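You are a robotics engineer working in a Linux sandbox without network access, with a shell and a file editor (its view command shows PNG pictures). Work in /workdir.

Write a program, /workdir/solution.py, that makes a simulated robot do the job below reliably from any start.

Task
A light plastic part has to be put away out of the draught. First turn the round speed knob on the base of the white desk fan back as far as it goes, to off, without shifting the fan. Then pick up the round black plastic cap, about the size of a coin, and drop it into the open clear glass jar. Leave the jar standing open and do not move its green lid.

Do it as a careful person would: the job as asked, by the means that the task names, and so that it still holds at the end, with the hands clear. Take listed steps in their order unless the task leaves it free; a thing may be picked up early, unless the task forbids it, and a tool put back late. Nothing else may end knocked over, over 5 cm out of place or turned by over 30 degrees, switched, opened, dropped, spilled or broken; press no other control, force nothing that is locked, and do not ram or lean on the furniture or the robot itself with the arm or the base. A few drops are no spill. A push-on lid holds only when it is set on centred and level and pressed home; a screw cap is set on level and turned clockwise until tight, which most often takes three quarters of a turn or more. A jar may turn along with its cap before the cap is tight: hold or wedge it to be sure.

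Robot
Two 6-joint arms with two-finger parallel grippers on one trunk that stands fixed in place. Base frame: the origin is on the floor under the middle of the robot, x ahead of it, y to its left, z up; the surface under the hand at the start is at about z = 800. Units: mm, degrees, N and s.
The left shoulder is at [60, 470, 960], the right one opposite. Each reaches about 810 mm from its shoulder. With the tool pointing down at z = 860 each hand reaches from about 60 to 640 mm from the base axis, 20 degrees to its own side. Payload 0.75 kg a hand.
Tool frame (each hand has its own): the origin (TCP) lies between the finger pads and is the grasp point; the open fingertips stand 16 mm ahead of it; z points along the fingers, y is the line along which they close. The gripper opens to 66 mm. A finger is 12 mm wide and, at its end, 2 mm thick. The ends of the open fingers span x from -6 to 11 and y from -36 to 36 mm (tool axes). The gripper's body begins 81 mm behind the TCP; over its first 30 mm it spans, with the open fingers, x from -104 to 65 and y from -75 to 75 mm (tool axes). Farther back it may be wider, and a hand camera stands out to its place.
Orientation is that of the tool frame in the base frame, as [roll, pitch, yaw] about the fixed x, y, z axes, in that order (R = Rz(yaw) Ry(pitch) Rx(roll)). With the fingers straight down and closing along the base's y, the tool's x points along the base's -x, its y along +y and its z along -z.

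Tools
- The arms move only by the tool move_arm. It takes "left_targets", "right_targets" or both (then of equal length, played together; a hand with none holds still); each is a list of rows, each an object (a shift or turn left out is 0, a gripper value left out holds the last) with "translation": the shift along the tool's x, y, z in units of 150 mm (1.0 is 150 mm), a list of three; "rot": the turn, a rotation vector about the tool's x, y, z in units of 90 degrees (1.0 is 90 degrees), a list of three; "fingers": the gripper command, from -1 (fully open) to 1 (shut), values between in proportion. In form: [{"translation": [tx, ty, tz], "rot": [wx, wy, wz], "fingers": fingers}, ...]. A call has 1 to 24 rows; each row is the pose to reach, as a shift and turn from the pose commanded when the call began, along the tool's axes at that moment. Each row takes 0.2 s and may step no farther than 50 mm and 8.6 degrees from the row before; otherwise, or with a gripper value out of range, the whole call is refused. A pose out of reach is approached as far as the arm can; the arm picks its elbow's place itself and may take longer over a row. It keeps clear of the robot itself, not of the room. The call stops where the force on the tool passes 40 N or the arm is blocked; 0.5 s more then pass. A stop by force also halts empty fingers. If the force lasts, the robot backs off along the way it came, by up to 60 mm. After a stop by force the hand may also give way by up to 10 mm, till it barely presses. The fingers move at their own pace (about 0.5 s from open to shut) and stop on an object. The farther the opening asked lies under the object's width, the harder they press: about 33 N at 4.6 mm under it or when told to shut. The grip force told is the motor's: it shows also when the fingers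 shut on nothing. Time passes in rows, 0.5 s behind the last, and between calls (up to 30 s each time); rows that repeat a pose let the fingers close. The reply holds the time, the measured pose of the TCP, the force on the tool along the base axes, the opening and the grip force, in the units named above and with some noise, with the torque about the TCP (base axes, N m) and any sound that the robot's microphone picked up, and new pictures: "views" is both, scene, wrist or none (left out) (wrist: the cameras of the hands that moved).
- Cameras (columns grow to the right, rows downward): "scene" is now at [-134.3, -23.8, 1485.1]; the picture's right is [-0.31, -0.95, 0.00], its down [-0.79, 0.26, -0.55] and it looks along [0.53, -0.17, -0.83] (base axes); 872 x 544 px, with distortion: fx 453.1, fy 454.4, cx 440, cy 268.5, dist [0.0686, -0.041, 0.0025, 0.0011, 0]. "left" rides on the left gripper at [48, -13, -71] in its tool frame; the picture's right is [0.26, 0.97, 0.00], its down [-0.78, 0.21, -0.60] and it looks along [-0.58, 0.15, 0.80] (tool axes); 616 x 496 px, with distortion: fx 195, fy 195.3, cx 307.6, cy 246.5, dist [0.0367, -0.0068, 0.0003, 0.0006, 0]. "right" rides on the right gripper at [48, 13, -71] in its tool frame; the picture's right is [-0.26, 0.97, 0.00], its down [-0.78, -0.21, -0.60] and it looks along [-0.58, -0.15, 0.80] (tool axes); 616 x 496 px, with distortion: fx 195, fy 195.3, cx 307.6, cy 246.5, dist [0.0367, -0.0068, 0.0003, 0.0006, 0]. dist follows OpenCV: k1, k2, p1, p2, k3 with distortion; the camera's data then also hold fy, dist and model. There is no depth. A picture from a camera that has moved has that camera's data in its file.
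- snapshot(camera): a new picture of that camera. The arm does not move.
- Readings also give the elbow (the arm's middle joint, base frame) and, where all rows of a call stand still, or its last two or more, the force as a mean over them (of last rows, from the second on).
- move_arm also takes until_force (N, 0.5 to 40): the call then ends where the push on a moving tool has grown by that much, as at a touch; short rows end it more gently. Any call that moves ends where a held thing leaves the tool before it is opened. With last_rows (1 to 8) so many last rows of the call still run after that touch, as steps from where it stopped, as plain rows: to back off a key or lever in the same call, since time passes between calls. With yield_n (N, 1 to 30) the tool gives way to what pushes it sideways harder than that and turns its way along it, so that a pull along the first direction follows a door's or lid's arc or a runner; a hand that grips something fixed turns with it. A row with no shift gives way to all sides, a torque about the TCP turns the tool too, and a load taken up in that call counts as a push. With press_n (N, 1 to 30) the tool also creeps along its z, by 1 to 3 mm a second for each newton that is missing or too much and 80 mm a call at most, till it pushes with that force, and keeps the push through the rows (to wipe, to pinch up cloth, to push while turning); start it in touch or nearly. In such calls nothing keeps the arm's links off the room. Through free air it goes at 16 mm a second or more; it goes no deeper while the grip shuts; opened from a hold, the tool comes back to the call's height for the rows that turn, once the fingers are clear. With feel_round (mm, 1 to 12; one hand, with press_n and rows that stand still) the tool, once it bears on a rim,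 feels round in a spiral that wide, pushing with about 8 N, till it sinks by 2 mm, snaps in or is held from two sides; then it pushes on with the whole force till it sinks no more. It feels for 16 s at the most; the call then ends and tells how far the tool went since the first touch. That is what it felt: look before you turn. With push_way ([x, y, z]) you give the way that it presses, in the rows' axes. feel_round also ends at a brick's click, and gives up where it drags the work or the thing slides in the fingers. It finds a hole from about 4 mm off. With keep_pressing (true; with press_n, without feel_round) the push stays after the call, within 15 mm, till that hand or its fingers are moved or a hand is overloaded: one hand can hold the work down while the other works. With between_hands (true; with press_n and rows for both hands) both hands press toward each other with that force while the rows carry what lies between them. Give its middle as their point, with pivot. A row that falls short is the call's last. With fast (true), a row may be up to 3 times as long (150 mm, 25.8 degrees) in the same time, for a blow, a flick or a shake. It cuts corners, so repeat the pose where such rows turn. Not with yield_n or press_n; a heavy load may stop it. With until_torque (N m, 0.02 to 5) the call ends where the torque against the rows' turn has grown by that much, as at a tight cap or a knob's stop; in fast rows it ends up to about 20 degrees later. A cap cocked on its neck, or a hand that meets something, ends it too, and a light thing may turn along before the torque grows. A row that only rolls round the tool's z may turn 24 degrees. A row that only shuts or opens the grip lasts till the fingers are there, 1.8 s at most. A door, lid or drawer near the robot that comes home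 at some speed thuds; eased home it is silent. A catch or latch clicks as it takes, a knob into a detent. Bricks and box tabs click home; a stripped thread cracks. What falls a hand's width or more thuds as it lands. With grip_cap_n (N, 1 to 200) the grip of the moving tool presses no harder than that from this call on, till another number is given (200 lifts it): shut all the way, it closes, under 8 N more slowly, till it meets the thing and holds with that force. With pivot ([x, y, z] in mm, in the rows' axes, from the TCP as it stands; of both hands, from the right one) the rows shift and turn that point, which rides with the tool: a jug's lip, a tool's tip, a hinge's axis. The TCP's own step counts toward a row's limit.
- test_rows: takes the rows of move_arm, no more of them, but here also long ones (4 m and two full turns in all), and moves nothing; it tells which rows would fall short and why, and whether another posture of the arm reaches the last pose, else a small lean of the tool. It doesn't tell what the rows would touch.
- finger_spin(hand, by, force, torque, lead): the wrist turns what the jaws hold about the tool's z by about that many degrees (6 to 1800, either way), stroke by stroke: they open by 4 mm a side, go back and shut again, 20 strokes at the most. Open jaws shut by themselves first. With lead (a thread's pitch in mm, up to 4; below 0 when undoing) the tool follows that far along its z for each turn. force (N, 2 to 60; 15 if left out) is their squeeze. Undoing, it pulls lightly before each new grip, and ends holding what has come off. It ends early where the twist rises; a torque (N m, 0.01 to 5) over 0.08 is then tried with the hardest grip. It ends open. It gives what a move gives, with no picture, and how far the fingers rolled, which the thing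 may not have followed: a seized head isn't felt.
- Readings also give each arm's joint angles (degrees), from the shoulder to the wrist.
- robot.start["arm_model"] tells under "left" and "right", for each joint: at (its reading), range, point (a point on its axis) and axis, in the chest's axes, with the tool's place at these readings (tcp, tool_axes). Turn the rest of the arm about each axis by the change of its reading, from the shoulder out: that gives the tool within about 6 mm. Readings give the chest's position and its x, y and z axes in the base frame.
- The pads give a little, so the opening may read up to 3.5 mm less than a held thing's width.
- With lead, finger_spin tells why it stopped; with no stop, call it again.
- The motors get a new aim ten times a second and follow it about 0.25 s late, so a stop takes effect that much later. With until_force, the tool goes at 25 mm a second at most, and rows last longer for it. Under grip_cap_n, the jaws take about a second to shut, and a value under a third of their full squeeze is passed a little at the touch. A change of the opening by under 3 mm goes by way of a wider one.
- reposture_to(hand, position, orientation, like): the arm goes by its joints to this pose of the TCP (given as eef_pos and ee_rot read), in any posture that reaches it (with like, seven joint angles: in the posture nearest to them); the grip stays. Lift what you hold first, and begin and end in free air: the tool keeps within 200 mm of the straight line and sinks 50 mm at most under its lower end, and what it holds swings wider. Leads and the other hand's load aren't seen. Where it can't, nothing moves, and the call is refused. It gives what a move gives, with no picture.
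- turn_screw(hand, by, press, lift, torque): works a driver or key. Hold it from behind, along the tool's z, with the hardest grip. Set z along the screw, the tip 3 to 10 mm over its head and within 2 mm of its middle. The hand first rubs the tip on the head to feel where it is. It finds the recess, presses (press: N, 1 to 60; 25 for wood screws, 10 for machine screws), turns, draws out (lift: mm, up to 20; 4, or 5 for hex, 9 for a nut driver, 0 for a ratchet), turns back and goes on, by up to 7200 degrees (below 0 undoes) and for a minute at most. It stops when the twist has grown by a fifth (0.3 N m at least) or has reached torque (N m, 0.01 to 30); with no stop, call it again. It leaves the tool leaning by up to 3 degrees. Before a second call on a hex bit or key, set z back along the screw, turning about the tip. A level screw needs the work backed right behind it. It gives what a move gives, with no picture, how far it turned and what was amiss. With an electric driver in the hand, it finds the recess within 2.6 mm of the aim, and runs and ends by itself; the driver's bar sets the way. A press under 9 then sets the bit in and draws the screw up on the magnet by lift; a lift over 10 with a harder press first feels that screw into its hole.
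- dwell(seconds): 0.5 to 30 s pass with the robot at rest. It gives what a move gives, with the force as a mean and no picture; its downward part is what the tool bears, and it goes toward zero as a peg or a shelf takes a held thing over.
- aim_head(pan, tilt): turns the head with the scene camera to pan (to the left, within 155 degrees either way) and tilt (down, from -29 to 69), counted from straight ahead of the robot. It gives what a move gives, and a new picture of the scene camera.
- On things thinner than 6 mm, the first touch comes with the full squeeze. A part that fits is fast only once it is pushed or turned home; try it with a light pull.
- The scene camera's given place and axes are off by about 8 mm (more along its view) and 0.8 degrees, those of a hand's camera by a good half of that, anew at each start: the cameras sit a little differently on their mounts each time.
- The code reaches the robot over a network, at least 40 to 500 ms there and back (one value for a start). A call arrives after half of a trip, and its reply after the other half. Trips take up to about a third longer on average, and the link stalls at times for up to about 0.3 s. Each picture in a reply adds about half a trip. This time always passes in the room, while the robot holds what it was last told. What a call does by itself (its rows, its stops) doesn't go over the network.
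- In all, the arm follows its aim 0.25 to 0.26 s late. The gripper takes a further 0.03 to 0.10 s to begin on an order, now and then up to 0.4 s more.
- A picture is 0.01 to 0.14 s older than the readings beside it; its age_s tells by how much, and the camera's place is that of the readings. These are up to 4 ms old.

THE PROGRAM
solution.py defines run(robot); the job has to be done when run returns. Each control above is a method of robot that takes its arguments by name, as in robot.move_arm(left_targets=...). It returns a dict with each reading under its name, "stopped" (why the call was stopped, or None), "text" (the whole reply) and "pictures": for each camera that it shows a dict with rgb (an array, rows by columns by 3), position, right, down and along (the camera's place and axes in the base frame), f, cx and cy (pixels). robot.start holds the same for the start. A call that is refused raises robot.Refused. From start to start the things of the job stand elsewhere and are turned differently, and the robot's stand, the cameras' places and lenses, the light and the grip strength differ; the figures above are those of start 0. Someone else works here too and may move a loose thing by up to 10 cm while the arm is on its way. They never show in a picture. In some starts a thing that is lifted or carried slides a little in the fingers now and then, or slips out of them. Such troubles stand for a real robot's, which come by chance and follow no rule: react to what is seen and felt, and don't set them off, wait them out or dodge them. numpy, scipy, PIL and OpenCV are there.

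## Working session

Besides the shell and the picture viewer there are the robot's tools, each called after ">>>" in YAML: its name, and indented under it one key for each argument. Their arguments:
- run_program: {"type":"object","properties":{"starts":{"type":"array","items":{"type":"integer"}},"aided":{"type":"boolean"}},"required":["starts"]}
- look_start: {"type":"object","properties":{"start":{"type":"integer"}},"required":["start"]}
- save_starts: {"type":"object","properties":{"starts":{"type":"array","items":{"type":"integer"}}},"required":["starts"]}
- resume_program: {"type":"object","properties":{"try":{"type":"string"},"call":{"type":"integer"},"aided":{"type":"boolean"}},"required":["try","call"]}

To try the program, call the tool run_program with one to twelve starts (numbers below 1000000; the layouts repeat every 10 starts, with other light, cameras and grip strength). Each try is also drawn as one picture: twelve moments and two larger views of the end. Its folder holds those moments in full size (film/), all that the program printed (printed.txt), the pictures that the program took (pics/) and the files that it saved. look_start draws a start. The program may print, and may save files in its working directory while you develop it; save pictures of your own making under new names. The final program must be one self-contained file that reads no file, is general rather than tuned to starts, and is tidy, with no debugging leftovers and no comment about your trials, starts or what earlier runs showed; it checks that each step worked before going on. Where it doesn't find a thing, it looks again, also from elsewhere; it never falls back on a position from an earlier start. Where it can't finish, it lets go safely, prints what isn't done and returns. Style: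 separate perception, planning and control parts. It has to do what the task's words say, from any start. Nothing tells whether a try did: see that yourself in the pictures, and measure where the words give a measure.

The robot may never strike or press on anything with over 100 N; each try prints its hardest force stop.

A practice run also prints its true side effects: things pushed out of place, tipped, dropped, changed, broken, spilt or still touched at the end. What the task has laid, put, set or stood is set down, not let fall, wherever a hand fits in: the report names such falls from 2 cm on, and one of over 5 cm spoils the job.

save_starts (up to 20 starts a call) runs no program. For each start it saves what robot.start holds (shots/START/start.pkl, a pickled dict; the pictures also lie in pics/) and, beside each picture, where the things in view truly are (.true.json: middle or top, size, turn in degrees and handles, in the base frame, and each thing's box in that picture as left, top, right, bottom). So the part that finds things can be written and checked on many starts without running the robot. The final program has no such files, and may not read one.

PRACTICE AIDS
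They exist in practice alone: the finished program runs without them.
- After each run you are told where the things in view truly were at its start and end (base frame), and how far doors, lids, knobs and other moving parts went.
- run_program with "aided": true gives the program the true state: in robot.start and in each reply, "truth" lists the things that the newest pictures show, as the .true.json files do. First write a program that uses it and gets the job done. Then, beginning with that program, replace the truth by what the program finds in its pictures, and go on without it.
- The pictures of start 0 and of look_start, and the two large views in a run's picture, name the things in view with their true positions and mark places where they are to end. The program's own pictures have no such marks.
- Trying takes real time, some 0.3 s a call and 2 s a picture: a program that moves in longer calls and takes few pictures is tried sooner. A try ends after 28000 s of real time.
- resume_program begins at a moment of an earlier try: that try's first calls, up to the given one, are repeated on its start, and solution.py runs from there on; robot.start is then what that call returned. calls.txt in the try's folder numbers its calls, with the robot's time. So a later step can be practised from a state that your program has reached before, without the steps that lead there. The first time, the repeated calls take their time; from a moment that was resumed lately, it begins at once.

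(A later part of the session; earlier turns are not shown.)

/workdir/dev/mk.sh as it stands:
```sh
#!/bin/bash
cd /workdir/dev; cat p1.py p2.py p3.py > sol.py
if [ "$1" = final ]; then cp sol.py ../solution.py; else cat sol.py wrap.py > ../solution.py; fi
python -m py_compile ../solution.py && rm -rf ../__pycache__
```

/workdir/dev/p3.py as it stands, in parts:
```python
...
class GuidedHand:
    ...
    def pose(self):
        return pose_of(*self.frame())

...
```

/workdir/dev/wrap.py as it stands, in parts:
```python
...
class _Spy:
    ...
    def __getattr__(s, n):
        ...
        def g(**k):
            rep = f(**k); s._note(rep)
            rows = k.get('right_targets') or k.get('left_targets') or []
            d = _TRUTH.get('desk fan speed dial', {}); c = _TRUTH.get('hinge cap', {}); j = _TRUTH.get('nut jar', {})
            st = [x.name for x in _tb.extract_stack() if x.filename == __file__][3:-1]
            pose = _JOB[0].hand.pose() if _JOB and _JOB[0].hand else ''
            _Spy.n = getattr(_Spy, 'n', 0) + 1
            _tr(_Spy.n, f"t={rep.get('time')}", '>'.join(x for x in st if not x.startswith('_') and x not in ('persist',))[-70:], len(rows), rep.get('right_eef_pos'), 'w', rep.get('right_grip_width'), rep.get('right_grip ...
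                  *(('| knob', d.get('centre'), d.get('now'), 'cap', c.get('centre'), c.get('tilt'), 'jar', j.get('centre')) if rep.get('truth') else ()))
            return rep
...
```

```bash
cd /workdir/dev; cat p1.py
```

```text
"""Turn the desk fan off at its knob, then drop the black cap into the glass jar.

The arm's readings are some millimetres and degrees off, so the hand is steered by sight:
every picture of the hand camera is matched against the wood grain of the bench, and the
camera's place on the hand is measured from the outline of the fingers.  Units: mm, degrees.
"""
from dataclasses import dataclass

import cv2
import numpy as np
from scipy import ndimage
from scipy.optimize import least_squares
from scipy.spatial.transform import Rotation

# ======================================================================================
# Sizes of the things and of the robot
# ======================================================================================

TABLE_Z = 800.0
BENCH_AREA = (150, 760, -560, 360)      # x from, x to, y from, y to

FAN_BASE_RADIUS = 105.0
KNOB_OFFSET = 65.0                      # from the middle of the base toward the fan's front
KNOB_RINGS = ((16.1, 36.0), (15.4, 50.4))   # radius, height over the bench
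KNOB_FIN = (14.9, 3.9, 50.4, 62.7)      # half length, half width, foot and top over the bench
KNOB_HEIGHT, POINTER_HEIGHT = 48.0, 64.3

JAR_RADIUS, JAR_HEIGHT, JAR_FLOOR = 32.0, 88.0, 4.0
JAR_RING_RADIUS, JAR_RING_HEIGHT = 26.3, 73.5   # the green ring under the thread
CAP_RADIUS, CAP_HEIGHT = 9.0, 10.0
BOTTLE_LABEL, BOTTLE_COLLAR = (45.0, 35.0), (20.0, 220.0)   # radius, height over the bench

TIP = np.array([3.0, 0.0, 16.0])        # the point between the fingertips, in tool axes
HAND_CAMERA = np.array([48.0, 13.0, -71.0])
HAND_CAMERA_AXES = np.array([[-0.26, 0.97, 0.0], [-0.78, -0.21, -0.6], [-0.58, -0.15, 0.8]]).T
FULL_OPENING = 66.0
SHOULDER = np.array([60.0, -470.0, 960.0])
UPPER_ARM, FOREARM, HAND_LENGTH = 305.9, 300.0, 199.7
UP = np.array([0.0, 0.0, 1.0])


class NotDone(Exception):
    """A step of the job cannot be finished."""


def wrap(angle):
    return (angle + 180.0) % 360.0 - 180.0


def direction(azimuth):
    """Level unit vectors at these azimuths."""
    a = np.radians(azimuth)
    return np.stack([np.cos(a), np.sin(a), np.zeros_like(a)], -1)


def azimuth_of(vector):
    return np.degrees(np.arctan2(vector[..., 1], vector[..., 0]))


def at_height(point, height):
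    return np.array([point[0], point[1], TABLE_Z + height])


def circle(centre, radius, height, count=48):
    return at_height(centre, height) + radius * direction(np.arange(count) * 360.0 / count)


def level_distance(a, b):
    return np.linalg.norm(np.asarray(a)[..., :2] - np.asarray(b)[..., :2], axis=-1)


def turn_matrix(rotation_vector):
    return Rotation.from_rotvec(rotation_vector, degrees=True).as_matrix()


def turn_vector(matrix):
    return Rotation.from_matrix(matrix).as_rotvec(degrees=True)


# ======================================================================================
# Perception
# ======================================================================================

class View:
    """A picture with its camera: `axes` (right, down, along as columns) and `place`."""

    def __init__(self, picture):
        self.rgb = np.asarray(picture["rgb"], np.float32)
        self.focal = np.array([picture["f"], picture.get("fy", picture["f"])], float)
        self.centre = np.array([picture["cx"], picture["cy"]], float)
        self.distortion = np.array(picture.get("dist", np.zeros(5)), float)
        axes = np.column_stack([picture["right"], picture["down"], picture["along"]])
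        self.axes = Rotation.from_matrix(axes).as_matrix()
        self.place = np.array(picture["position"], float)
        self.free = np.zeros(self.rgb.shape[:2], np.float32)    # 1 where the room shows
        self.free[2:-2, 2:-2] = 1.0

    def pixels(self, local):
        """Pixels of points given in the camera's own axes."""
        xy = np.clip(local[..., :2] / np.maximum(local[..., 2:], 1e-3), -50, 50)
        x, y = xy[..., 0], xy[..., 1]
        k1, k2, p1, p2, k3 = self.distortion
        limit = 1.1 * np.sum((self.centre / self.focal) ** 2)
        inside = x * x + y * y < limit
        r2 = np.minimum(x * x + y * y, limit)
        gain = 1 + r2 * (k1 + r2 * (k2 + r2 * k3))
        u = x * gain + inside * (2 * p1 * x * y + p2 * (r2 + 2 * x * x))
        v = y * gain + inside * (p1 * (r2 + 2 * y * y) + 2 * p2 * x * y)
        return np.stack([u, v], -1) * self.focal + self.centre

    def project(self, points):
        return self.pixels((np.asarray(points) - self.place) @ self.axes)

    def flatten(self, image, grid):
        """Resample an image of this view on a grid of points."""
        uv = self.project(grid).astype(np.float32)
        return cv2.remap(image.astype(np.float32), uv, None, cv2.INTER_LINEAR,
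                         borderMode=cv2.BORDER_REPLICATE)

    def sees(self, points):
        return sample(self.free, self.project(points)) > 0.5


def sample(image, uv):
    return ndimage.map_coordinates(image, [uv[..., 1], uv[..., 0]], order=1, mode="nearest")


def blur(image, sigma):
    return cv2.GaussianBlur(image.astype(np.float32), (0, 0), sigma)


def level_grid(area, height, step=1.0):
    x, y = np.meshgrid(np.arange(area[0], area[1], step), np.arange(area[2], area[3], step),
                       indexing="ij")
    return np.dstack([x, y, np.full(x.shape, TABLE_Z + height)])


def area_round(point, reach):
    return point[0] - reach, point[0] + reach, point[1] - reach, point[1] + reach


def ring_mean(image, inner, outer, step=1.0, toward=0.0, spread=180.0):
    """Mean of a flattened image over a ring, or a sector of it, round every cell."""
    n = int(outer / step) + 1
    offsets = np.moveaxis(np.mgrid[-n:n + 1, -n:n + 1], 0, -1) * step
    radius = np.linalg.norm(offsets, axis=-1)
    kernel = (radius >= inner) & (radius <= outer)
    kernel &= np.abs(wrap(azimuth_of(offsets) - toward)) <= spread
    return cv2.filter2D(image.astype(np.float32), -1, (kernel / kernel.sum()).astype(np.float32))


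def peak(score, grid):
    cell = np.unravel_index(np.argmax(score), score.shape)
    return grid[cell].copy(), float(score[cell])


def best_shift(score_of, dimensions, reach, count=15):
    """The shift within `reach` that scores highest on a lattice, and its score."""
    ticks = [np.linspace(-reach, reach, count)] * dimensions + [[0.0]] * (3 - dimensions)
    shifts = np.stack(np.meshgrid(*ticks), -1).reshape(-1, 3)
    return peak(score_of(shifts[:, None, :]), shifts)


def hit_table(origin, rays):
    return origin + rays * (TABLE_Z - origin[2]) / rays[:, 2:]


# ---- where a camera is --------------------------------------------------------------

def wood_mask(view):
    red, green, blue = np.moveaxis(blur(view.rgb, 2.0) + 4, -1, 0)
    mask = ((red > 1.22 * blue) & (red > 1.13 * green) & (red < 2.6 * green)).astype(np.uint8)
    mask = cv2.morphologyEx(mask, cv2.MORPH_OPEN, np.ones((5, 5), np.uint8))
    return cv2.morphologyEx(mask, cv2.MORPH_CLOSE, np.ones((11, 11), np.uint8)) * view.free


class BenchMap:
    """The bench's wood grain as the scene camera saw it; other views are located on it."""

    CELL = 2.0
    HALF_PATCH = 12
    FEWEST_MATCHES = 12

    def __init__(self, scene):
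        self.scene = scene
        self.fine_grid = level_grid(BENCH_AREA, 0.0, self.CELL / 2)
        self.grid = self._halve(self.fine_grid)
        self.grain = self._grain(scene)[0]

    @staticmethod
    def _halve(image):
        return cv2.resize(image, None, fx=0.5, fy=0.5, interpolation=cv2.INTER_AREA)

    def _grain(self, view):
        tone = np.log(view.rgb @ [0.5, 0.35, 0.15] + 10)
        flat = self._halve(view.flatten(np.dstack([tone, wood_mask(view)]), self.fine_grid))
        wood = cv2.erode((flat[..., 1] > 0.9).astype(np.float32), np.ones((3, 3), np.uint8))
        fine, coarse = (blur(flat[..., 0] * wood, s) / (blur(wood, s) + 1e-4) for s in (0.8, 5))
        return (fine - coarse) * wood, wood

    def _matches(self, view, search, tolerance):
        """Patches of grain: where the view puts them and where the map has them."""
        grain, wood = self._grain(view)
        half = self.HALF_PATCH
        cover = cv2.blur(wood, (2 * half + 1, 2 * half + 1))
        seen, mapped = [], []
        for i, j in np.argwhere(cover[half:-half:8, half:-half:8] > 0.7) * 8 + half:
            top, left = max(0, i - half - search), max(0, j - half - search)
            window = self.grain[top:i + half + search + 1, left:j + half + search + 1]
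            patch = grain[i - half:i + half + 1, j - half:j + half + 1]
            fit = cv2.matchTemplate(window, patch, cv2.TM_CCOEFF_NORMED)
            a, b = np.unravel_index(fit.argmax(), fit.shape)
            if fit[a, b] < 0.4 or a in (0, fit.shape[0] - 1) or b in (0, fit.shape[1] - 1):
                continue
            rest = [0.5 * (before - after) / min(before - 2 * here + after, -1e-6)
                    for before, here, after in (fit[a - 1:a + 2, b], fit[a, b - 1:b + 2])]
            seen.append(self.grid[i, j])
            mapped.append(self.grid[top + half + a, left + half + b]
                          + self.CELL * np.append(rest, 0))
        seen, mapped = np.reshape(seen, (-1, 3)), np.reshape(mapped, (-1, 3))
        if len(seen) < self.FEWEST_MATCHES:
            return seen, mapped
        agree = cv2.findHomography(seen[:, :2], mapped[:, :2], cv2.RANSAC, tolerance,
                                   maxIters=4000)[1].ravel() > 0
        return seen[agree], mapped[agree]

    def locate(self, view, level_map=False):
        """Correct the view's camera pose, and with `level_map` the map's own tilt too.

        Returns False, with the view as it was, if too little grain is recognised.
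        """
        scene, given = self.scene, (view.axes, view.place)
        for search, tolerance in ((30, 5.0), (5, 2.0), (3, 1.2)):
            seen, mapped = self._matches(view, search, tolerance)
            if len(seen) < self.FEWEST_MATCHES:
                view.axes, view.place = given
                return False
            rays, map_rays = seen - view.place, mapped - scene.place
            weight = 200 / np.maximum(np.linalg.norm(rays, axis=1, keepdims=True), 200)

            def misfit(x):
                here = hit_table(view.place + x[:3], rays @ turn_matrix(x[3:6]).T)
                there = hit_table(scene.place, map_rays @ turn_matrix([*x[6:], 0]).T)
                return np.concatenate([((here - there)[:, :2] * weight).ravel(),
                                       x[:6] * 0.02, x[6:] * (0.3 if level_map else 1e3)])

            x = least_squares(misfit, np.zeros(8), loss="soft_l1").x
            view.place, view.axes = view.place + x[:3], turn_matrix(x[3:6]) @ view.axes
            if level_map:
                scene.axes = turn_matrix([*x[6:], 0]) @ scene.axes
                self.grain = self._grain(scene)[0]
        return True


# ---- the fingers --------------------------------------------------------------------

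def finger_corners(opening, side, length):
    """The outline of a finger's end as its camera sees it, from the tip point in tool axes."""
    inner = opening / 2 + 0.75
    corners = np.array([(-4.5 - 0.166 * length, inner, -length),
                        (-4.5, inner, 0), (4.5, inner, 0), (4.5, inner + 4.2, 0),
                        (4.5 + 0.213 * length, inner + 4.2 + 0.394 * length, -length)])
    return corners * [1, side, 1]


def hide_fingers(view, opening, mount, mount_axes):
    """Mark the fingers in a hand view as not showing the room."""
    for side in (-1, 1):
        corners = view.pixels((finger_corners(opening, side, 30) - mount) @ mount_axes)
        corners[0] += 15 * (corners[0] - corners[1])
        corners[4] += 15 * (corners[4] - corners[3])
        cv2.fillPoly(view.free, [corners.round().astype(np.int32)], 0.0)
    view.free = cv2.erode(view.free, np.ones((5, 5), np.uint8))


def measure_mount(samples, mount_axes):
    """The hand camera's place from the tip point, from (view, opening) pairs."""
    mount = HAND_CAMERA - TIP
    for reach, count, gap in ((15.0, 21, 2.5), (2.0, 9, 1.2), (0.5, 7, 1.2)):
        def contrast(shifts):
            total = 0.0
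            for view, opening in samples:
                tone = np.log(blur(view.rgb.max(-1), 0.8 * gap) + 30)
                for side in (-1, 1):
                    corners = finger_corners(opening, side, 30)
                    for k, n in ((0, 15), (1, 9), (3, 15)):
                        edge = np.linspace(corners[k], corners[k + 1], n)
                        uv = view.pixels((edge - mount - shifts) @ mount_axes)
                        middle = (uv[:, 1:] + uv[:, :-1]) / 2
                        out = np.diff(uv, axis=1)[..., ::-1] * [side, -side]
                        out *= gap / np.linalg.norm(out, axis=-1, keepdims=True)
                        step = sample(tone, middle + out) - sample(tone, middle - out)
                        total = total + np.arcsinh(step / 0.15).sum(-1)
            return total
        mount = mount + best_shift(contrast, 3, reach, count)[0]
    return mount


# ---- outlines of things -------------------------------------------------------------

def silhouette(view, parts):
    """Pixels along the joint outline of convex parts, with their outward normals."""
    hulls = [cv2.convexHull(view.project(part).astype(np.float32))[:, 0] for part in parts]
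    points, normals = [], []
    for hull in hulls:
        loop = np.vstack([hull, hull[:1]])
        along = np.append(0, np.cumsum(np.linalg.norm(np.diff(loop, axis=0), axis=1)))
        even = np.column_stack([np.interp(np.linspace(0, along[-1], 61), along, c) for c in loop.T])
        for a, b in zip(even, even[1:]):
            middle = tuple((a + b) / 2)
            if all(cv2.pointPolygonTest(h, middle, False) < 0 for h in hulls if h is not hull):
                points.append(middle)
                normals.append((b - a)[::-1] * [1, -1] / (np.linalg.norm(b - a) + 1e-9))
    return np.array(points), np.array(normals)


def fit_outline(view, tone, parts, reach):
    """The level shift that lays the parts' outline on steps from low tone inside to high
    tone outside, and the strength of those steps."""
    anchor = np.vstack(parts).mean(0)
    pixel = np.linalg.norm(anchor - view.place) / view.focal[0]
    total = np.zeros(3)
    for span in (reach, reach / 6, reach / 30):
        gap = max(1.2, span / 8 / pixel)
        smooth = blur(tone, 0.6 * gap)
        points, normals = silhouette(view, [part + total for part in parts])

        def contrast(shifts):
            uv = points + view.project(anchor + total + shifts) - view.project(anchor + total)
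            step = sample(smooth, uv + gap * normals) - sample(smooth, uv - gap * normals)
            return np.mean(np.arcsinh(step / 0.1) * sample(view.free, uv), -1)

        shift, strength = best_shift(contrast, 2, span, 21)
        total = total + shift
    return total, strength


# ---- the fan ------------------------------------------------------------------------

@dataclass
class Fan:
    knob: np.ndarray    # on the knob's axis
    heading: float      # the azimuth that it blows toward

    def angle_to_off(self, pointer):
        """How far the knob has to go anticlockwise; the 0 mark lies toward the column."""
        return wrap(self.heading + 180.0 - pointer)


def find_fan(view):
    """The fan is a white disc of the base's size with a grey knob off its middle."""
    whiteness = view.rgb.min(-1) * view.free
    grid = level_grid((150, 900, -750, 500), 6.0, 3.0)
    flat = view.flatten(whiteness, grid)
    white = flat > 0.45 * np.percentile(whiteness, 99)
    base, roundness = peak(ring_mean(white, 80, 99, 3.0) - ring_mean(white, 113, 130, 3.0), grid)
    if roundness < 0.75:
        return None
    whiteness = whiteness / np.median(flat[level_distance(grid, base) < 95])
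    rim = np.vstack([circle(base, FAN_BASE_RADIUS, height) for height in (1.0, 10.0)])
    base = base + fit_outline(view, -whiteness, [rim], 12.0)[0]

    grid = level_grid(area_round(base, 120), KNOB_HEIGHT)
    flat = view.flatten(whiteness, grid)
    plinth = ring_mean(flat, 22, 30)
    likely = (np.abs(level_distance(grid, base) - KNOB_OFFSET) < 12) & (plinth > 0.75)
    knob, contrast = peak((plinth - ring_mean(flat, 0, 17)) * likely, grid)
    if contrast < 0.2:
        return None
    knob = fit_knob(view, np.log(view.rgb.mean(-1) + 30), knob, 10.0)
    return Fan(knob, float(azimuth_of(knob - base)))


def knob_parts(knob, pointer):
    body = np.vstack([circle(knob, radius, height) for radius, height in KNOB_RINGS])
    length, width, foot, top = KNOB_FIN
    fin = [at_height(knob, height) + a * direction(pointer) + b * direction(pointer + 90)
           for a in (-length, length) for b in (-width, width) for height in (foot, top)]
    return [body, np.array(fin)]


def fit_knob(view, tone, knob, reach):
    fits = [fit_outline(view, tone, knob_parts(knob, fin), reach) for fin in range(0, 180, 15)]
    return knob + max(fits, key=lambda fit: fit[1])[0]


def measure_knob(view, knob, reach):
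    """The knob's place and the azimuth of its white pointer in a close view, or None."""
    tone = np.log(view.rgb.mean(-1) + 30)
    knob = fit_knob(view, tone, knob, reach)
    angles = np.arange(0.0, 360.0, 0.5)
    for _ in range(2):
        mark = at_height(knob, POINTER_HEIGHT) + np.arange(6, 14)[:, None, None] * direction(angles)
        left, on, right = (sample(tone, view.project(mark + side * direction(angles + 90)))
                           for side in (-2.4, 0.0, 2.4))
        stripe = np.mean(on - np.maximum(left, right), 0)
        pointer, clarity = peak(ndimage.gaussian_filter1d(stripe, 4, mode="wrap"), angles)
        shift, strength = fit_outline(view, tone, knob_parts(knob, pointer), 2.0)
        knob = knob + shift
    return (knob, float(pointer)) if strength > 0.4 and clarity > 0.08 else None


# ---- the jar ------------------------------------------------------------------------

def find_jar(view, area=BENCH_AREA):
    """The jar's place, from the thin green ring round its neck (the lid is a full disc).
    The ring's shape can be told only where the view looks down on it."""
    red, green, blue = np.moveaxis(blur(view.rgb, 0.6), -1, 0)
    greenness = np.clip((green - (0.7 * red + 0.3 * blue)) / (green + 30), -0.03, 0.2)

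    def ring_score(area, step):
        grid = level_grid(area, JAR_RING_HEIGHT, step)
        flat, free = view.flatten(greenness, grid), view.flatten(view.free, grid)
        total, shown = 0.0, 0.0
        for toward in range(0, 360, 30):
            inside, on, outside = (
                ring_mean(flat, JAR_RING_RADIUS + a, JAR_RING_RADIUS + b, step, toward, 15)
                for a, b in ((-9, -5), (-1.6, 1.6), (5, 9)))
            visible = ring_mean(free, JAR_RING_RADIUS - 3, JAR_RING_RADIUS + 3, step, toward, 15)
            total = total + np.tanh((on - np.maximum(inside, outside)) / 0.08) * visible
            shown = shown + visible
        return peak(total / np.maximum(shown, 8), grid)

    jar, score = ring_score(area, 1.5)
    steep = view.place[2] - jar[2] > 0.55 * level_distance(jar, view.place)
    return ring_score(area_round(jar, 42), 0.4)[0] if score > 0.36 and steep else None


# ---- the cap ------------------------------------------------------------------------

def colour_hole(view, area):
    """Per cell: how much less red a cap-sized disc is than the wood all round it."""
    redness = view.rgb[..., 0] - view.rgb[..., 1]
    wood = wood_mask(view)
    floor = 1.0 + 0.1 * np.sum(redness * wood) / max(wood.sum(), 1.0)
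    flat = view.flatten(redness, level_grid(area, 0.6 * CAP_HEIGHT))
    around = [ring_mean(flat, 12, 17, 1.0, toward, 22.5) for toward in range(0, 360, 45)]
    inside = ring_mean(flat, 0, CAP_RADIUS - 2)
    return np.log((np.sort(around, 0)[:5].clip(0) + floor) / (inside.clip(0) + floor)).mean(0)


def round_rim(view, area, height):
    """Per cell: how well the edges round it follow a circle of the cap's size."""
    tone = np.log(blur(view.rgb.mean(-1), 0.6) + 15)
    slope_x, slope_y = np.gradient(blur(view.flatten(tone, level_grid(area, height)), 0.8))
    votes = []
    for x, y, _ in direction(np.arange(0.0, 360.0, 15.0)).astype(np.float32):
        facing = np.abs(slope_x * x + slope_y * y) - np.abs(slope_x * y - slope_y * x)
        on_rim = [cv2.warpAffine(facing, np.array([[1, 0, -r * y], [0, 1, -r * x]]),
                                 facing.shape[::-1]) for r in CAP_RADIUS + np.array([-2, -0.5, 1])]
        votes.append(np.arcsinh(np.mean(on_rim, 0) / 0.02))
    return np.mean(votes, 0)


def find_caps(view, near, reach, doubted):
    """Places on the bench that look like the cap, the likeliest first.  It may glint or lie
    on its side, so less likeness is asked for the nearer a place is to where it should be."""
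    area = area_round(near, reach)
    grid = level_grid(area, CAP_HEIGHT / 2)
    hole = colour_hole(view, area)
    likeness = hole + round_rim(view, area, CAP_HEIGHT - 0.5)
    likely = (hole > 0.17) & (likeness == ndimage.maximum_filter(likeness, 25))
    likely &= ring_mean(view.flatten(view.free, grid), 0, CAP_RADIUS + 3) > 0.9
    places, away = grid[likely], level_distance(grid[likely], near)
    score = likeness[likely] + 0.5 * np.exp(-away / 60) - away / 600
    for place in doubted:
        score -= 0.4 * (level_distance(places, place) < 12)
    return [places[k] for k in np.argsort(-score) if score[k] > 1.55]


def cap_lies_in(view, jar):
    """Whether the cap shows on the jar's floor, in a view down through its mouth: as a dark
    disc, or, when it is on its side, by edges that run across the jar's own circles."""
    area, height = area_round(jar, 45), JAR_FLOOR + CAP_HEIGHT - 0.5
    grid = level_grid(area, height)
    away, around = level_distance(grid, jar), direction(azimuth_of(grid - jar) + 90)
    red, _, blue = np.moveaxis(view.flatten(np.log(blur(view.rgb, 0.6) + 15), grid), -1, 0)
    darkness = ring_mean(red, 11, 15) - ring_mean(red, 0, CAP_RADIUS - 2)
    across = np.sum(np.dstack(np.gradient(blur(blue, 0.5))) * around[..., :2], -1)
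    across *= (away < 29) * cv2.erode(view.flatten(view.free, grid), np.ones((5, 5)))
    edges = np.sqrt(ring_mean(across ** 2, 0, CAP_RADIUS + 2).clip(0))
    score = round_rim(view, area, height) + darkness.clip(0, 0.4) + 15 * edges
    return score[away < 21].max() > 2.05


# ---- other things on the bench ------------------------------------------------------

def find_bottle(view):
    """The place of the tall spray bottle, where a teal collar shows over a teal label, or None."""
    red, green, blue = np.moveaxis(blur(view.rgb, 1.0), -1, 0)
    teal = ((green > 1.5 * red + 5) & (blue > 0.75 * green) & (blue < 1.3 * green)) * view.free
    area, step = (150, 760, -560, 560), 4.0
    label, collar = (ring_mean(view.flatten(teal, level_grid(area, height, step)), 0, radius, step)
                     for radius, height in (BOTTLE_LABEL, BOTTLE_COLLAR))
    bottle, score = peak(label * collar, level_grid(area, 0.0, step))
    return bottle if score > 0.03 else None


def find_clutter(view):
    """A grid and the distance from each cell to white or green things lying on the bench."""
    step = 3.0
    grid = level_grid(BENCH_AREA, 12.0, step)
    red, green, blue = np.moveaxis(view.flatten(view.rgb, grid), -1, 0)
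    white = blue > 0.35 * np.percentile(view.rgb[..., 2], 99)
    white, lid = (ndimage.binary_opening(mask, np.ones((9, 9)))
                  for mask in (white, green > 1.4 * red + 8))
    solid = white | ndimage.binary_dilation(lid, iterations=4)      # the lid's side is dark
    things, count = ndimage.label(solid)
    for thing in range(1, count + 1):
        solid |= ndimage.binary_closing(things == thing, np.ones((17, 17)))
    return grid, step * ndimage.distance_transform_edt(~solid)
```

```bash
cd /workdir/dev; cat p2.py; ls /workdir /workdir/runs 2>/dev/null | tail -30; cat tr.sh
```

```text
# ======================================================================================
# Planning
#
# A pose of the hand is (x, y, z, yaw, lean): the point between the fingertips, the
# azimuth of the hand's bracket side (tool -x), and how far the hand leans from upright
# toward that side.  The fingers always close along a level line.
# ======================================================================================

POSE_SCALE = np.array([1.0, 1.0, 1.0, 2.0, 3.0])    # mm that the hand's body moves per unit
ROOMY = 35.0                                        # more clearance than this gains nothing
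KNOB_OPENING, CAP_OPENING, RELEASE_OPENING = 50.0, 44.0, 27.0
CARRY_HEIGHT = JAR_HEIGHT + 27.0                    # the fingertips pass over the jar
STROKE = 32.0                                       # the longest turn of the knob in one grip


def make_pose(tip, yaw, lean):
    yaw, lean = np.broadcast_arrays(yaw, lean)
    tip = np.broadcast_to(tip, yaw.shape + (3,))
    return np.concatenate([tip, yaw[..., None], lean[..., None]], -1).astype(float)


def raised(pose, height):
    return pose + np.array([0, 0, height, 0, 0])


def tool_axes(poses):
    side, lean = direction(poses[..., 3]), np.radians(poses[..., 4:])
    x = UP * np.sin(lean) - side * np.cos(lean)
    z = -UP * np.cos(lean) - side * np.sin(lean)
    return np.stack([x, np.cross(z, x), z], -1)


def pose_of(tip, axes):
    """The nearest pose to a hand's true place, its yaw within the wrist's range."""
    arm = azimuth_of(tip - SHOULDER)
    yaw = arm + wrap(azimuth_of(axes[:, 1]) - 90 - arm)
    return make_pose(tip, yaw, np.degrees(np.arctan2(axes[2, 0], -axes[2, 2])))


def pose_distance(a, b):
    return np.linalg.norm((a - b) * POSE_SCALE, axis=-1)


def subdivide(frames, step):
    """Frames (place, axes) along straight legs, `step` mm or `step` / 4 degrees apart at most."""
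    between = []
    for (place, axes), (to_place, to_axes) in zip(frames, frames[1:]):
        turn = turn_vector(axes.T @ to_axes)
        count = int(max(np.linalg.norm(to_place - place), 4 * np.linalg.norm(turn)) / step) + 1
        between += [(place + (to_place - place) * part, axes @ turn_matrix(turn * part))
                    for part in np.arange(1, count + 1) / count]
    return between


def joints_of(place, axes):
    """Waist, shoulder, elbow and the three wrist angles that give the TCP this pose."""
    reach = place - HAND_LENGTH * axes[:, 2] - SHOULDER
    length = np.linalg.norm(reach)
    at_shoulder, at_elbow = np.degrees(np.arccos(np.clip([
        (UPPER_ARM ** 2 + length ** 2 - FOREARM ** 2) / (2 * UPPER_ARM * length),
        (length ** 2 - UPPER_ARM ** 2 - FOREARM ** 2) / (2 * UPPER_ARM * FOREARM)], -1, 1)))
    waist, shoulder = azimuth_of(reach), -np.degrees(np.arcsin(reach[2] / length)) - at_shoulder
    forearm = Rotation.from_euler("ZY", [waist, shoulder + at_elbow], degrees=True)
    wrist = forearm.inv() * Rotation.from_matrix(axes[:, ::-1] * [1, 1, -1])
    return np.array([waist, shoulder, at_elbow, *wrist.as_euler("XYX", degrees=True)])


def frame_of(joints):
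    """The TCP's place and axes at these joint angles."""
    upper = Rotation.from_euler("ZY", joints[:2], degrees=True)
    forearm = upper * Rotation.from_euler("Y", joints[2], degrees=True)
    hand = forearm * Rotation.from_euler("XYX", joints[3:], degrees=True)
    links = zip((upper, forearm, hand), (UPPER_ARM, FOREARM, HAND_LENGTH))
    return (SHOULDER + sum(link.apply([length, 0, 0]) for link, length in links),
            hand.as_matrix()[:, ::-1] * [-1, 1, 1])


def arm_posture(tips, axes):
    """Elbow, wrist and strain: up to 1 as the arm nears full stretch, over 1 out of range."""
    reach = tips - axes @ (TIP + [0, 0, HAND_LENGTH]) - SHOULDER
    length = np.linalg.norm(reach, axis=-1)
    out = direction(azimuth_of(reach))
    cosine = (UPPER_ARM ** 2 + length ** 2 - FOREARM ** 2) / (2 * UPPER_ARM * length)
    rise = (np.arcsin(reach[..., 2] / length) + np.arccos(np.clip(cosine, -1, 1)))[..., None]
    elbow = UPPER_ARM * (out * np.cos(rise) + UP * np.sin(rise))
    fore, across = (reach - elbow) / FOREARM, np.cross(UP, out)
    hand = np.stack([fore, across, np.cross(fore, across)], -2) @ axes
    roll = np.degrees(np.arctan2(hand[..., 1, 2], -hand[..., 2, 2]))
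    bend = np.degrees(np.arccos(np.clip(hand[..., 0, 2], -1, 1)))
    twist = np.degrees(np.arctan2(hand[..., 0, 1], -hand[..., 0, 0]))
    beyond = (length - 592, 250 - length, 10 - np.degrees(rise[..., 0]), np.abs(roll) - 110,
              bend - 119, 18 - bend, np.abs(twist) - 155)
    strain = np.clip((length - 542) / 50, 0, 1) ** 2 + sum(np.maximum(b, 0) for b in beyond)
    return SHOULDER + elbow, SHOULDER + reach, strain


def hand_spheres(opening):
    """Spheres (x, y, z from the tip point, radius) that cover the hand."""
    spheres = [(53, 14, -78, 12), (-50, 0, -122, 18),                    # camera, bracket's stem
               (0, 0, -122, 36), (0, 0, -160, 34), (0, 0, -200, 38)]     # motor, wrist
    for side in (-1, 1):
        inner = opening / 2
        spheres += [(3 + x, side * (inner + y), z, r) for x, y, z, r in (    # finger
            (-2.5, 2.5, 13.5, 2.5), (2.5, 2.5, 13.5, 2.5), (0, 3, 4, 7), (0, 6, -10, 11),
            (0, 10, -28, 16), (0, 13, -50, 24))]
        spheres += [(x, side * y, -84, 13) for x, y in (                     # rail
            (-24, 10), (24, 10), (-21, 28), (21, 28), (-17, 46), (17, 46), (-12, 64), (12, 64))]
        spheres += [(x, side * 11, z, 13) for x, z in (                      # bracket
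            (-99, -109), (-103, -116), (-79, -119), (-83, -126))]
    return np.array(spheres, float) - np.append(TIP, 0)


class Revolved:
    """Signed distance to a solid of revolution, given its outline as (radius, along) pairs."""

    SPAN = 400

    def __init__(self, outline):
        solid = np.zeros((2 * self.SPAN, self.SPAN), np.uint8)
        cv2.fillPoly(solid, [np.array(outline, np.int32) + [0, self.SPAN]], 1)
        self.table = (ndimage.distance_transform_edt(1 - solid)
                      - ndimage.distance_transform_edt(solid))

    def distance(self, offsets, axis):
        along = offsets @ axis
        radius = np.sqrt(np.maximum(np.sum(offsets ** 2, -1) - along ** 2, 0))
        return sample(self.table, np.stack([radius, along + self.SPAN], -1))


class World:
    """What is known to stand on the bench, and how the arm fits among it."""

    FAN_AXIS_HEIGHT = 265.0
    CLUTTER_HEIGHT = 18.0
    DECK_FRONT, DECK_Z = 205.0, 835.0       # the robot's own deck

    def __init__(self, fan, jar, bottle, clutter, doubt=0.0):
        self.fan, self.jar, self.bottle, self.clutter = fan, jar, bottle, clutter
        self.doubt = doubt                  # how far all this may be off for the arm
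        self.arm_offset = np.zeros(3)       # true places less the arm's readings
        self.fan_head = Revolved([(0, 20), (60, 18), (100, 12), (113, 5), (126, -8), (135, -27),
                                  (122, -60), (100, -77), (110, -130), (55, -182), (0, -182)])
        self.fan_foot = Revolved([(0, 0), (105, 0), (105, 13), (95, 21), (32, 38), (22, 60),
                                  (22, 230), (0, 230)])
        self.fan_knob = Revolved([(0, 0), (36, 0), (36, 36), (16, 36), (16, 62), (0, 62)])
        self.jar_body = Revolved([(0, 0), (JAR_RADIUS, 0), (JAR_RADIUS, 66), (26, JAR_HEIGHT),
                                  (0, JAR_HEIGHT)])
        self.bottle_body = Revolved([(0, 0), (70, 0), (70, 275), (0, 275)])

    def in_front_of_fan(self):
        """The middle of the bench that lies in the draught and within the arm's reach."""
        return self.fan.knob + 170 * direction(self.fan.heading) - [120, 0, 0]

    def distance(self, points):
        ahead, knob = direction(self.fan.heading), at_height(self.fan.knob, 0)
        grid, gaps = self.clutter
        cells = (points[..., :2] - grid[0, 0, :2]) / (grid[1, 1, :2] - grid[0, 0, :2])
        over_clutter = points[..., 2] - TABLE_Z - self.CLUTTER_HEIGHT
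        distances = [
            self.fan_head.distance(points - knob - self.FAN_AXIS_HEIGHT * UP, ahead),
            self.fan_foot.distance(points - knob + KNOB_OFFSET * ahead, UP),
            self.fan_knob.distance(points - knob, UP),
            np.hypot(sample(gaps, cells[..., ::-1]), np.maximum(over_clutter, 0)),
            np.maximum(points[..., 0] - self.DECK_FRONT, points[..., 2] - self.DECK_Z)]
        for place, body in ((self.jar, self.jar_body), (self.bottle, self.bottle_body)):
            if place is not None:
                distances.append(body.distance(points - at_height(place, 0), UP))
        return np.minimum.reduce(distances)

    def in_the_open(self, point, eye):
        """Whether nothing known stands on this point of the bench or hides it from the eye."""
        low_part = min(JAR_HEIGHT / (eye[2] - point[2]), 1)
        return self.distance(np.linspace(point, point + low_part * (eye - point), 30)).min() > 0

    def assess(self, poses, opening):
        """Per pose: the clearance of the fingers, that of the rest, and the arm's strain."""
        axes, spheres = tool_axes(poses), hand_spheres(opening)
        elbow, wrist, strain = arm_posture(poses[..., :3] - self.arm_offset, axes)
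        forearm = np.linspace(wrist, elbow, 9, axis=-2)[..., 1:, :] + self.arm_offset
        hand = poses[..., None, :3] + spheres[:, :3] @ np.swapaxes(axes, -1, -2)
        points = np.concatenate([hand, forearm], -2)
        radii = np.append(spheres[:, 3], [36, 36, 28, 24, 24, 30, 40, 45])
        finger = np.append(spheres[:, 2] > -50, np.zeros(8, bool))
        floor = np.where(finger, TABLE_Z - 12, TABLE_Z + CAP_HEIGHT)
        gaps = np.minimum(self.distance(points), points[..., 2] - floor) - radii - self.doubt
        return gaps[..., finger].min(-1), gaps[..., ~finger].min(-1), strain

    def clearance(self, poses, opening):
        fingers, body, _ = self.assess(poses, opening)
        return np.minimum(fingers, body)


def depth_below_rim(poses):
    """How far the hand is below the height at which it clears the jar wherever that stands."""
    spheres = hand_spheres(0.0)
    heights = poses[..., 2:3] + tool_axes(poses)[..., 2, :] @ spheres[:, :3].T - spheres[:, 3]
    return TABLE_Z + JAR_HEIGHT + 15 - heights.min(-1)


def plan_path(world, start, goal, opening):
    """Poses from start to goal whose straight legs gain clearance soon after either end."""
    ends = np.array([start, goal])
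    end_fingers, end_body, end_strain = world.assess(ends, opening)

    def judge(paths):
        poses = np.linspace(paths[:, :-1], paths[:, 1:], 14, axis=2).reshape(len(paths), -1, 5)
        fingers, body, strain = world.assess(poses, opening)
        away = pose_distance(poses[..., None, :], ends)
        lack, loss = 0.0, 0.0
        for gap, end_gap in ((fingers, end_fingers), (body, end_body)):
            lack = lack + np.maximum(np.minimum((end_gap + 0.2 * away).min(-1), ROOMY) - gap, 0)
            loss = loss + np.maximum(np.minimum((end_gap + 0.1 * away).min(-1) - 3, 6) - gap, 0)
        lack = lack + 20 * np.clip(strain - max(end_strain.max(), 0.5), 0, 1)
        loss = loss + np.maximum(strain - max(end_strain.max(), 1) - 1, 0)
        steps = pose_distance(poses[:, :-1], poses[:, 1:])
        length = np.sum(steps * (1 + np.clip(depth_below_rim(poses[:, 1:]) / 20, 0, 1)), -1)
        return length + 8 * lack.max(-1) + 20 * lack.mean(-1) + 200 * loss.max(-1), lack, loss

    best = np.linspace(start, goal, 5)
    _, lack, loss = judge(best[None])
    if lack.max() < 3 and loss.max() == 0:
        return ends
    random = np.random.default_rng(0)
    scale = max(pose_distance(start, goal) / 4, 30)
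    for _ in range(3):
        paths = best[None]
        for spread in np.geomspace(scale, 3, 18):
            trials = paths[random.integers(len(paths), size=60)]
            noise = random.normal(size=(60, 3, 5)) * (random.random((60, 3, 1)) < 0.5)
            trials[:, 1:-1] += spread * (noise + random.normal(size=(60, 1, 5))) / 2 / POSE_SCALE
            paths = np.concatenate([paths, trials])
            paths = paths[np.argsort(judge(paths)[0])[:6]]
        best = paths[0]
        if judge(best[None])[2].max() < 1:
            return best
        scale *= 1.5
    raise NotDone("there is no free way for the hand")


def knob_pose(fan, yaw, lean, back=0.0):
    """The fingers round the knob, their tips a little past its axis, or drawn back from it."""
    pose = make_pose(at_height(fan.knob, 50.5), yaw, lean)
    pose[..., :3] += tool_axes(pose)[..., 2] * (8.0 - back)
    return pose


def plan_strokes(world):
    """Yaw at the start of a stroke, its length and the lean: the hand must fit under the cage."""
    yaws, leans = world.fan.heading + np.arange(-40.0, 81.0, 2.0), np.arange(46.0, 61.0)
    poses = knob_pose(world.fan, yaws[:, None], leans[None, :])
    _, body, strain = world.assess(poses, KNOB_OPENING)
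    for length, needed in ((STROKE, 9.0), (24.0, 7.0), (16.0, 4.0), (12.0, 0.0)):
        window = int(length / 2) + 1
        room = np.lib.stride_tricks.sliding_window_view(body - 5 * strain, window, axis=0)
        score = room.min(-1) + 0.1 * room.mean(-1)
        i, j = np.unravel_index(score.argmax(), score.shape)
        if room[i, j].min() >= needed:
            return yaws[i], length, leans[j]
    raise NotDone("the hand does not fit to the fan's knob")


def plan_approach(world):
    """The roomiest pose with the open fingers just short of the knob."""
    yaw, length, lean = plan_strokes(world)
    yaws, leans = np.meshgrid(yaw + np.arange(-10.0, length, 2.0), lean + np.arange(-8.0, 4.0))
    poses = knob_pose(world.fan, yaws.ravel(), leans.ravel(), back=22.0)
    _, body, strain = world.assess(poses, KNOB_OPENING)
    return poses[np.argmax(body - 10 * strain)]


def choose_pose(world, poses, openings, heights, now):
    """Of candidate poses, the roomiest and most upright one that can be come down to, or None."""
    column = np.array([raised(poses, height) for height in heights])
    fingers, body, strain = np.concatenate([world.assess(column, o) for o in openings], 1)
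    fits = (np.minimum(fingers + 1, body - 5).min(0) > 0) & (strain.max(0) < 4)
    if not fits.any():
        return None
    room = np.minimum(np.minimum(fingers + 12, body).min(0), ROOMY)
    score = (np.minimum(room, 20) + 0.3 * room - 0.25 * np.abs(poses[:, 4])
             - 0.02 * np.abs(poses[:, 3] - now[3]) - 9 * strain.max(0))
    return poses[fits][np.argmax(score[fits])]


def orientations_at(point):
    yaws, leans = np.meshgrid(np.arange(-150.0, 151.0, 7.5), np.arange(-60.0, 46.0, 5.0))
    return azimuth_of(point - SHOULDER) + yaws.ravel(), leans.ravel()


def grasp_pose(cap, yaw, lean):
    """The fingertips either side of the cap, their lowest corner just off the bench."""
    sine = np.sin(np.radians(lean))[..., None]
    return make_pose(at_height(cap, 2.0) + 3 * np.abs(sine) * UP - 6 * sine * direction(yaw),
                     yaw, lean)


def plan_grasp(world, cap, now):
    """Yaw, lean and the height from which the hand comes straight down on the cap, or None."""
    poses = grasp_pose(cap, *orientations_at(cap))
    for height in (CARRY_HEIGHT, 55.0, 15.0):
        pose = choose_pose(world, poses, (CAP_OPENING, 2 * CAP_RADIUS),
                           np.linspace(0, height, int(height / 25) + 2), now)
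        if pose is not None:
            return pose[3], pose[4], height
    return None


def release_pose(jar, held, yaw, lean):
    """The cap, held at `held` in tool axes from the tip point, just over the jar's mouth."""
    pose = make_pose(at_height(jar, JAR_HEIGHT + 7.0), yaw, lean)
    pose[..., :3] -= tool_axes(pose) @ held
    return pose


def plan_release(world, held, now):
    poses = release_pose(world.jar, held, *orientations_at(world.jar))
    pose = choose_pose(world, poses, (2 * CAP_RADIUS,), (8, 40), now)
    if pose is None:
        raise NotDone("the hand cannot get over the jar")
    return pose


def plan_peering(world, now):
    """The hand camera over the jar's mouth, or as nearly so as the arm reaches."""
    for short in (0, 15, 30, 45):
        place = world.jar - short * direction(azimuth_of(world.jar - SHOULDER))
        poses = make_pose(at_height(place, CARRY_HEIGHT), *orientations_at(place))
        poses[:, :2] -= (tool_axes(poses) @ (HAND_CAMERA - TIP))[:, :2]
        pose = choose_pose(world, poses, (RELEASE_OPENING, CAP_OPENING), (0,), now)
        if pose is not None:
            return pose
    raise NotDone("the hand camera cannot get over the jar")


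def high_poses(world):
    """Poses over the bench in front of the fan with plenty of room all round."""
    middle = world.in_front_of_fan()
    ticks = (middle[0] + np.arange(-120, 121, 60), middle[1] + np.arange(-120, 121, 60),
             [TABLE_Z + 150, TABLE_Z + 200], np.arange(-60, 181, 30), [-20, 0, 20])
    poses = np.stack(np.meshgrid(*ticks), -1).reshape(-1, 5)
    fingers, body, strain = world.assess(poses, FULL_OPENING)
    return poses[(np.minimum(fingers, body) > 45) & (strain < 0.8)]


def viewpoints(world, near, now, count, spread=70.0):
    """Poses from which the hand camera sees most of what it has not yet seen round a place."""
    spots = level_grid(area_round(near, 241), 0.0, 20.0).reshape(-1, 3)
    spots = spots[world.distance(spots + 10 * UP) > 5]
    unseen = np.exp(-level_distance(spots, near) / spread)
    poses = high_poses(world)
    axes = tool_axes(poses)
    rays = spots - (poses[:, :3] + axes @ (HAND_CAMERA - TIP))[:, None]
    right, down, along = np.moveaxis(rays @ axes @ HAND_CAMERA_AXES, -1, 0)
    shown = (np.abs(right) < 1.3 * along) & (down > -1.1 * along) & (down < -0.25 * along)
    if world.jar is not None:
        for height in (30, 60, JAR_HEIGHT):
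            shown &= level_distance(spots + rays * height / rays[..., 2:], world.jar) > 40
    quality = shown * np.minimum(250 / np.linalg.norm(rays, axis=-1), 0.95) ** 2
    for _ in range(min(count, len(poses))):
        best = np.argmax((quality @ unseen) / (1 + pose_distance(poses, now) / 1500))
        unseen, now = unseen * (1 - quality[best]), poses[best]
        quality[best] = 0
        yield now
021_start65
021_start71
022_start71
023_start33
023_start50
023_start54
023_start71
024_start60
024_start62
024_start63
024_start64
024_start66
024_start68
024_start69
024_start70
024_start75
024_start77
024_start81
025_start60
025_start62
025_start75
026_start105
026_start107
026_start72
026_start73
026_start74
026_start76
026_start78
026_start79
026_start85
#!/bin/bash
sed -e 's/\.0,/,/g; s/\.0\]/]/g; s/ mount.*//; s/switch_fan_off/sfo/; s/put_cap_away/pca/; s/located True//; s/  */ /g' -e '/^left_\|^right_/d' /workdir/runs/$1/trace.txt
```

```bash
cd /workdir/runs/026_start107; cat printed.txt; sed -n '75,135p' calls.txt | cut -c1-200; ls; ls pics | wc -l
```

```text
The knob is at its stop, 1 mm from where it was first seen.
Trying again, because a move ended early (stopped in row 6 (right hand): the held thing left the tool; the commanded pose is now the measured one).
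Trying again, because the cap is not to be seen within reach.
Trying again, because the cap is not to be seen within reach.
Trying again, because the cap is not to be seen within reach.
Not done: the cap is not seen in the jar, because the cap is not to be seen within reach.
75 140.2 s move_arm
76 144.1 s move_arm
77 145.6 s move_arm
78 146.4 s move_arm
79 149.7 s move_arm
80 150.5 s move_arm
81 151.7 s snapshot
82 153.9 s move_arm
83 154.8 s move_arm
84 155.9 s snapshot
85 157.8 s move_arm
86 158.7 s move_arm
87 159.6 s move_arm
88 160.5 s snapshot
89 165.1 s move_arm
90 166.2 s move_arm
91 169.4 s move_arm
92 170.2 s move_arm
93 172.5 s move_arm
94 179.7 s move_arm
95 181.9 s move_arm
96 182.9 s move_arm
97 185.1 s move_arm
98 186.4 s move_arm
99 187.3 s move_arm
100 196.1 s move_arm
101 198.8 s move_arm
102 199.7 s move_arm
103 205.0 s move_arm
104 205.8 s move_arm
105 207.0 s snapshot
106 211.1 s move_arm
107 212.0 s move_arm
108 215.7 s move_arm
109 216.6 s move_arm
110 225.8 s move_arm
111 229.7 s move_arm
112 230.6 s move_arm
113 240.2 s move_arm
114 242.1 s move_arm
115 243.0 s move_arm
116 247.1 s move_arm
117 248.0 s move_arm
118 251.4 s move_arm
119 252.3 s move_arm
120 261.1 s move_arm
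121 262.0 s move_arm
122 264.0 s move_arm
123 265.1 s move_arm
124 266.0 s move_arm
125 274.2 s move_arm
126 275.1 s move_arm
127 280.9 s move_arm
128 281.8 s move_arm
129 285.1 s move_arm
130 286.0 s move_arm
131 289.8 s move_arm
132 290.7 s move_arm
133 295.2 s move_arm
134 296.1 s move_arm
135 297.3 s snapshot
calls.txt
film
film.png
pics
printed.txt
solution.py
196
```

```bash
cd /workdir/dev; python - <<'E'
s=open('wrap.py').read()
s=s.replace("pose = _JOB[0].hand.pose() if _JOB and _JOB[0].hand else ''","S = 'left' if len(_JOB) % 2 == 0 and _JOB else 'right'")
s=s.replace("len(rows), rep.get('right_eef_pos'), 'w', rep.get('right_grip_width'), rep.get('right_grip_force'), 'F', rep.get('right_wrist_force')","len(rows), S[0], rep.get(S + '_eef_pos'), 'w', rep.get(S + '_grip_width'), rep.get(S + '_grip_force'), 'F', rep.get(S + '_wrist_force')")
open('wrap.py','w').write(s)
E
./mk.sh; grep -n "S = " wrap.py
```

```text
24:            S = 'left' if len(_JOB) % 2 == 0 and _JOB else 'right'
```

>>> resume_program:
  try: "026_start107"
  call: 102
  aided: true

```text
start 107: the program ran to its end; ended at 477 s after 148 calls; force stops 0; side effects: none; picture: runs/027_start107/film.png
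truly, at the start (base frame, mm): desk fan speed dial middle [530.0, -210.0, 847.0], turned to 80.0 degrees (shut 0.0, open 120.0); hinge cap middle [479.0, -10.0, 805.0], turned -72.0 degrees; nut jar middle [397.0, 79.0, 844.0], turned 9.0 degrees; desk fan vanes middle [530.0, -238.0, 1065.0], turned to 18456.0 degrees (shut 0.0, open 180.0); lid middle [430.0, 180.0, 807.0], turned -90.0 degrees; spray bottle trigger middle [400.0, 389.0, 1025.0], turned to -0.0 degrees (shut 0.0, open 20.0); spray bottle middle [400.0, 353.0, 935.0], turned -90.0 degrees; desk fan middle [530.0, -280.0, 999.0], turned 180.0 degrees; kitchen scale middle [608.0, 80.0, 809.0], turned 0.0 degrees; cleaning brush middle [565.0, 270.0, 817.0], turned -78.0 degrees; spares drawer middle [473.0, 180.0, 680.0], slid to 0.0 (shut 0.0, open 300.0)
truly, at the end (base frame, mm): desk fan speed dial middle [529.0, -210.0, 847.0], turned to -0.0 degrees (shut 0.0, open 120.0); hinge cap middle [401.0, 96.0, 813.0], turned -121.0 degrees; nut jar middle [397.0, 79.0, 844.0], turned 9.0 degrees; lid middle [430.0, 180.0, 807.0], turned -90.0 degrees; spray bottle middle [400.0, 353.0, 935.0], turned -90.0 degrees; spray bottle trigger middle [400.0, 389.0, 1025.0], turned to -0.0 degrees (shut 0.0, open 20.0); kitchen scale middle [620.0, 68.0, 809.0], turned -2.0 degrees; cleaning brush middle [565.0, 270.0, 817.0], turned -78.0 degrees; spares drawer middle [473.0, 180.0, 680.0], slid to 0.0 (shut 0.0, open 300.0); desk fan vanes middle [529.0, -238.0, 1065.0], turned to 217403.6 degrees (shut 0.0, open 180.0); kitchen scale tare button middle [672.0, -19.0, 819.0], slid to -0.0 (shut 0.0, open 2.0); desk fan middle [530.0, -280.0, 999.0], turned -180.0 degrees; lid middle [660.0, 300.0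, 847.0], turned -120.0 degrees; flux jar middle [660.0, 300.0, 825.0], turned -120.0 degrees
truly, parts that move: desk fan speed dial turns from 0 (shut) to 120 (open) degrees: 80 at the start, -0 to 80.3 on the way, -0 at the end; desk fan vanes turns from 0 (shut) to 180 (open) degrees: 18456 at the start, 18456 to 217404 on the way, 217404 at the end; spray bottle trigger turns from 0 (shut) to 20 (open) degrees: -0 at the start, -0 to -0 on the way, -0 at the end; spares drawer slides from 0 (shut) to 300 (open) mm: 0 at the start, 0 to 0 on the way, 0 at the end; kitchen scale tare button slides from 0 (shut) to 2 (open) mm: -0 at the start, -0 to -0 on the way, -0 at the end; middle right small parts cabinet drawer slides from 0 (shut) to 117 (open) mm: 0 at the start, 0 to 0 on the way, 0 at the end; top right small parts cabinet drawer slides from 0 (shut) to 117 (open) mm: 0 at the start, 0 to 0 on the way, 0 at the end; bottom right small parts cabinet drawer slides from 0 (shut) to 117 (open) mm: 0 at the start, 0 to 0 on the way, 0 at the end
The knob is at its stop, 1 mm from where it was first seen.
Trying again, because the cap lay out of the working arm's reach.
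Trying again, because the fingers did not shut on the cap.
The cap lies in the jar.
```

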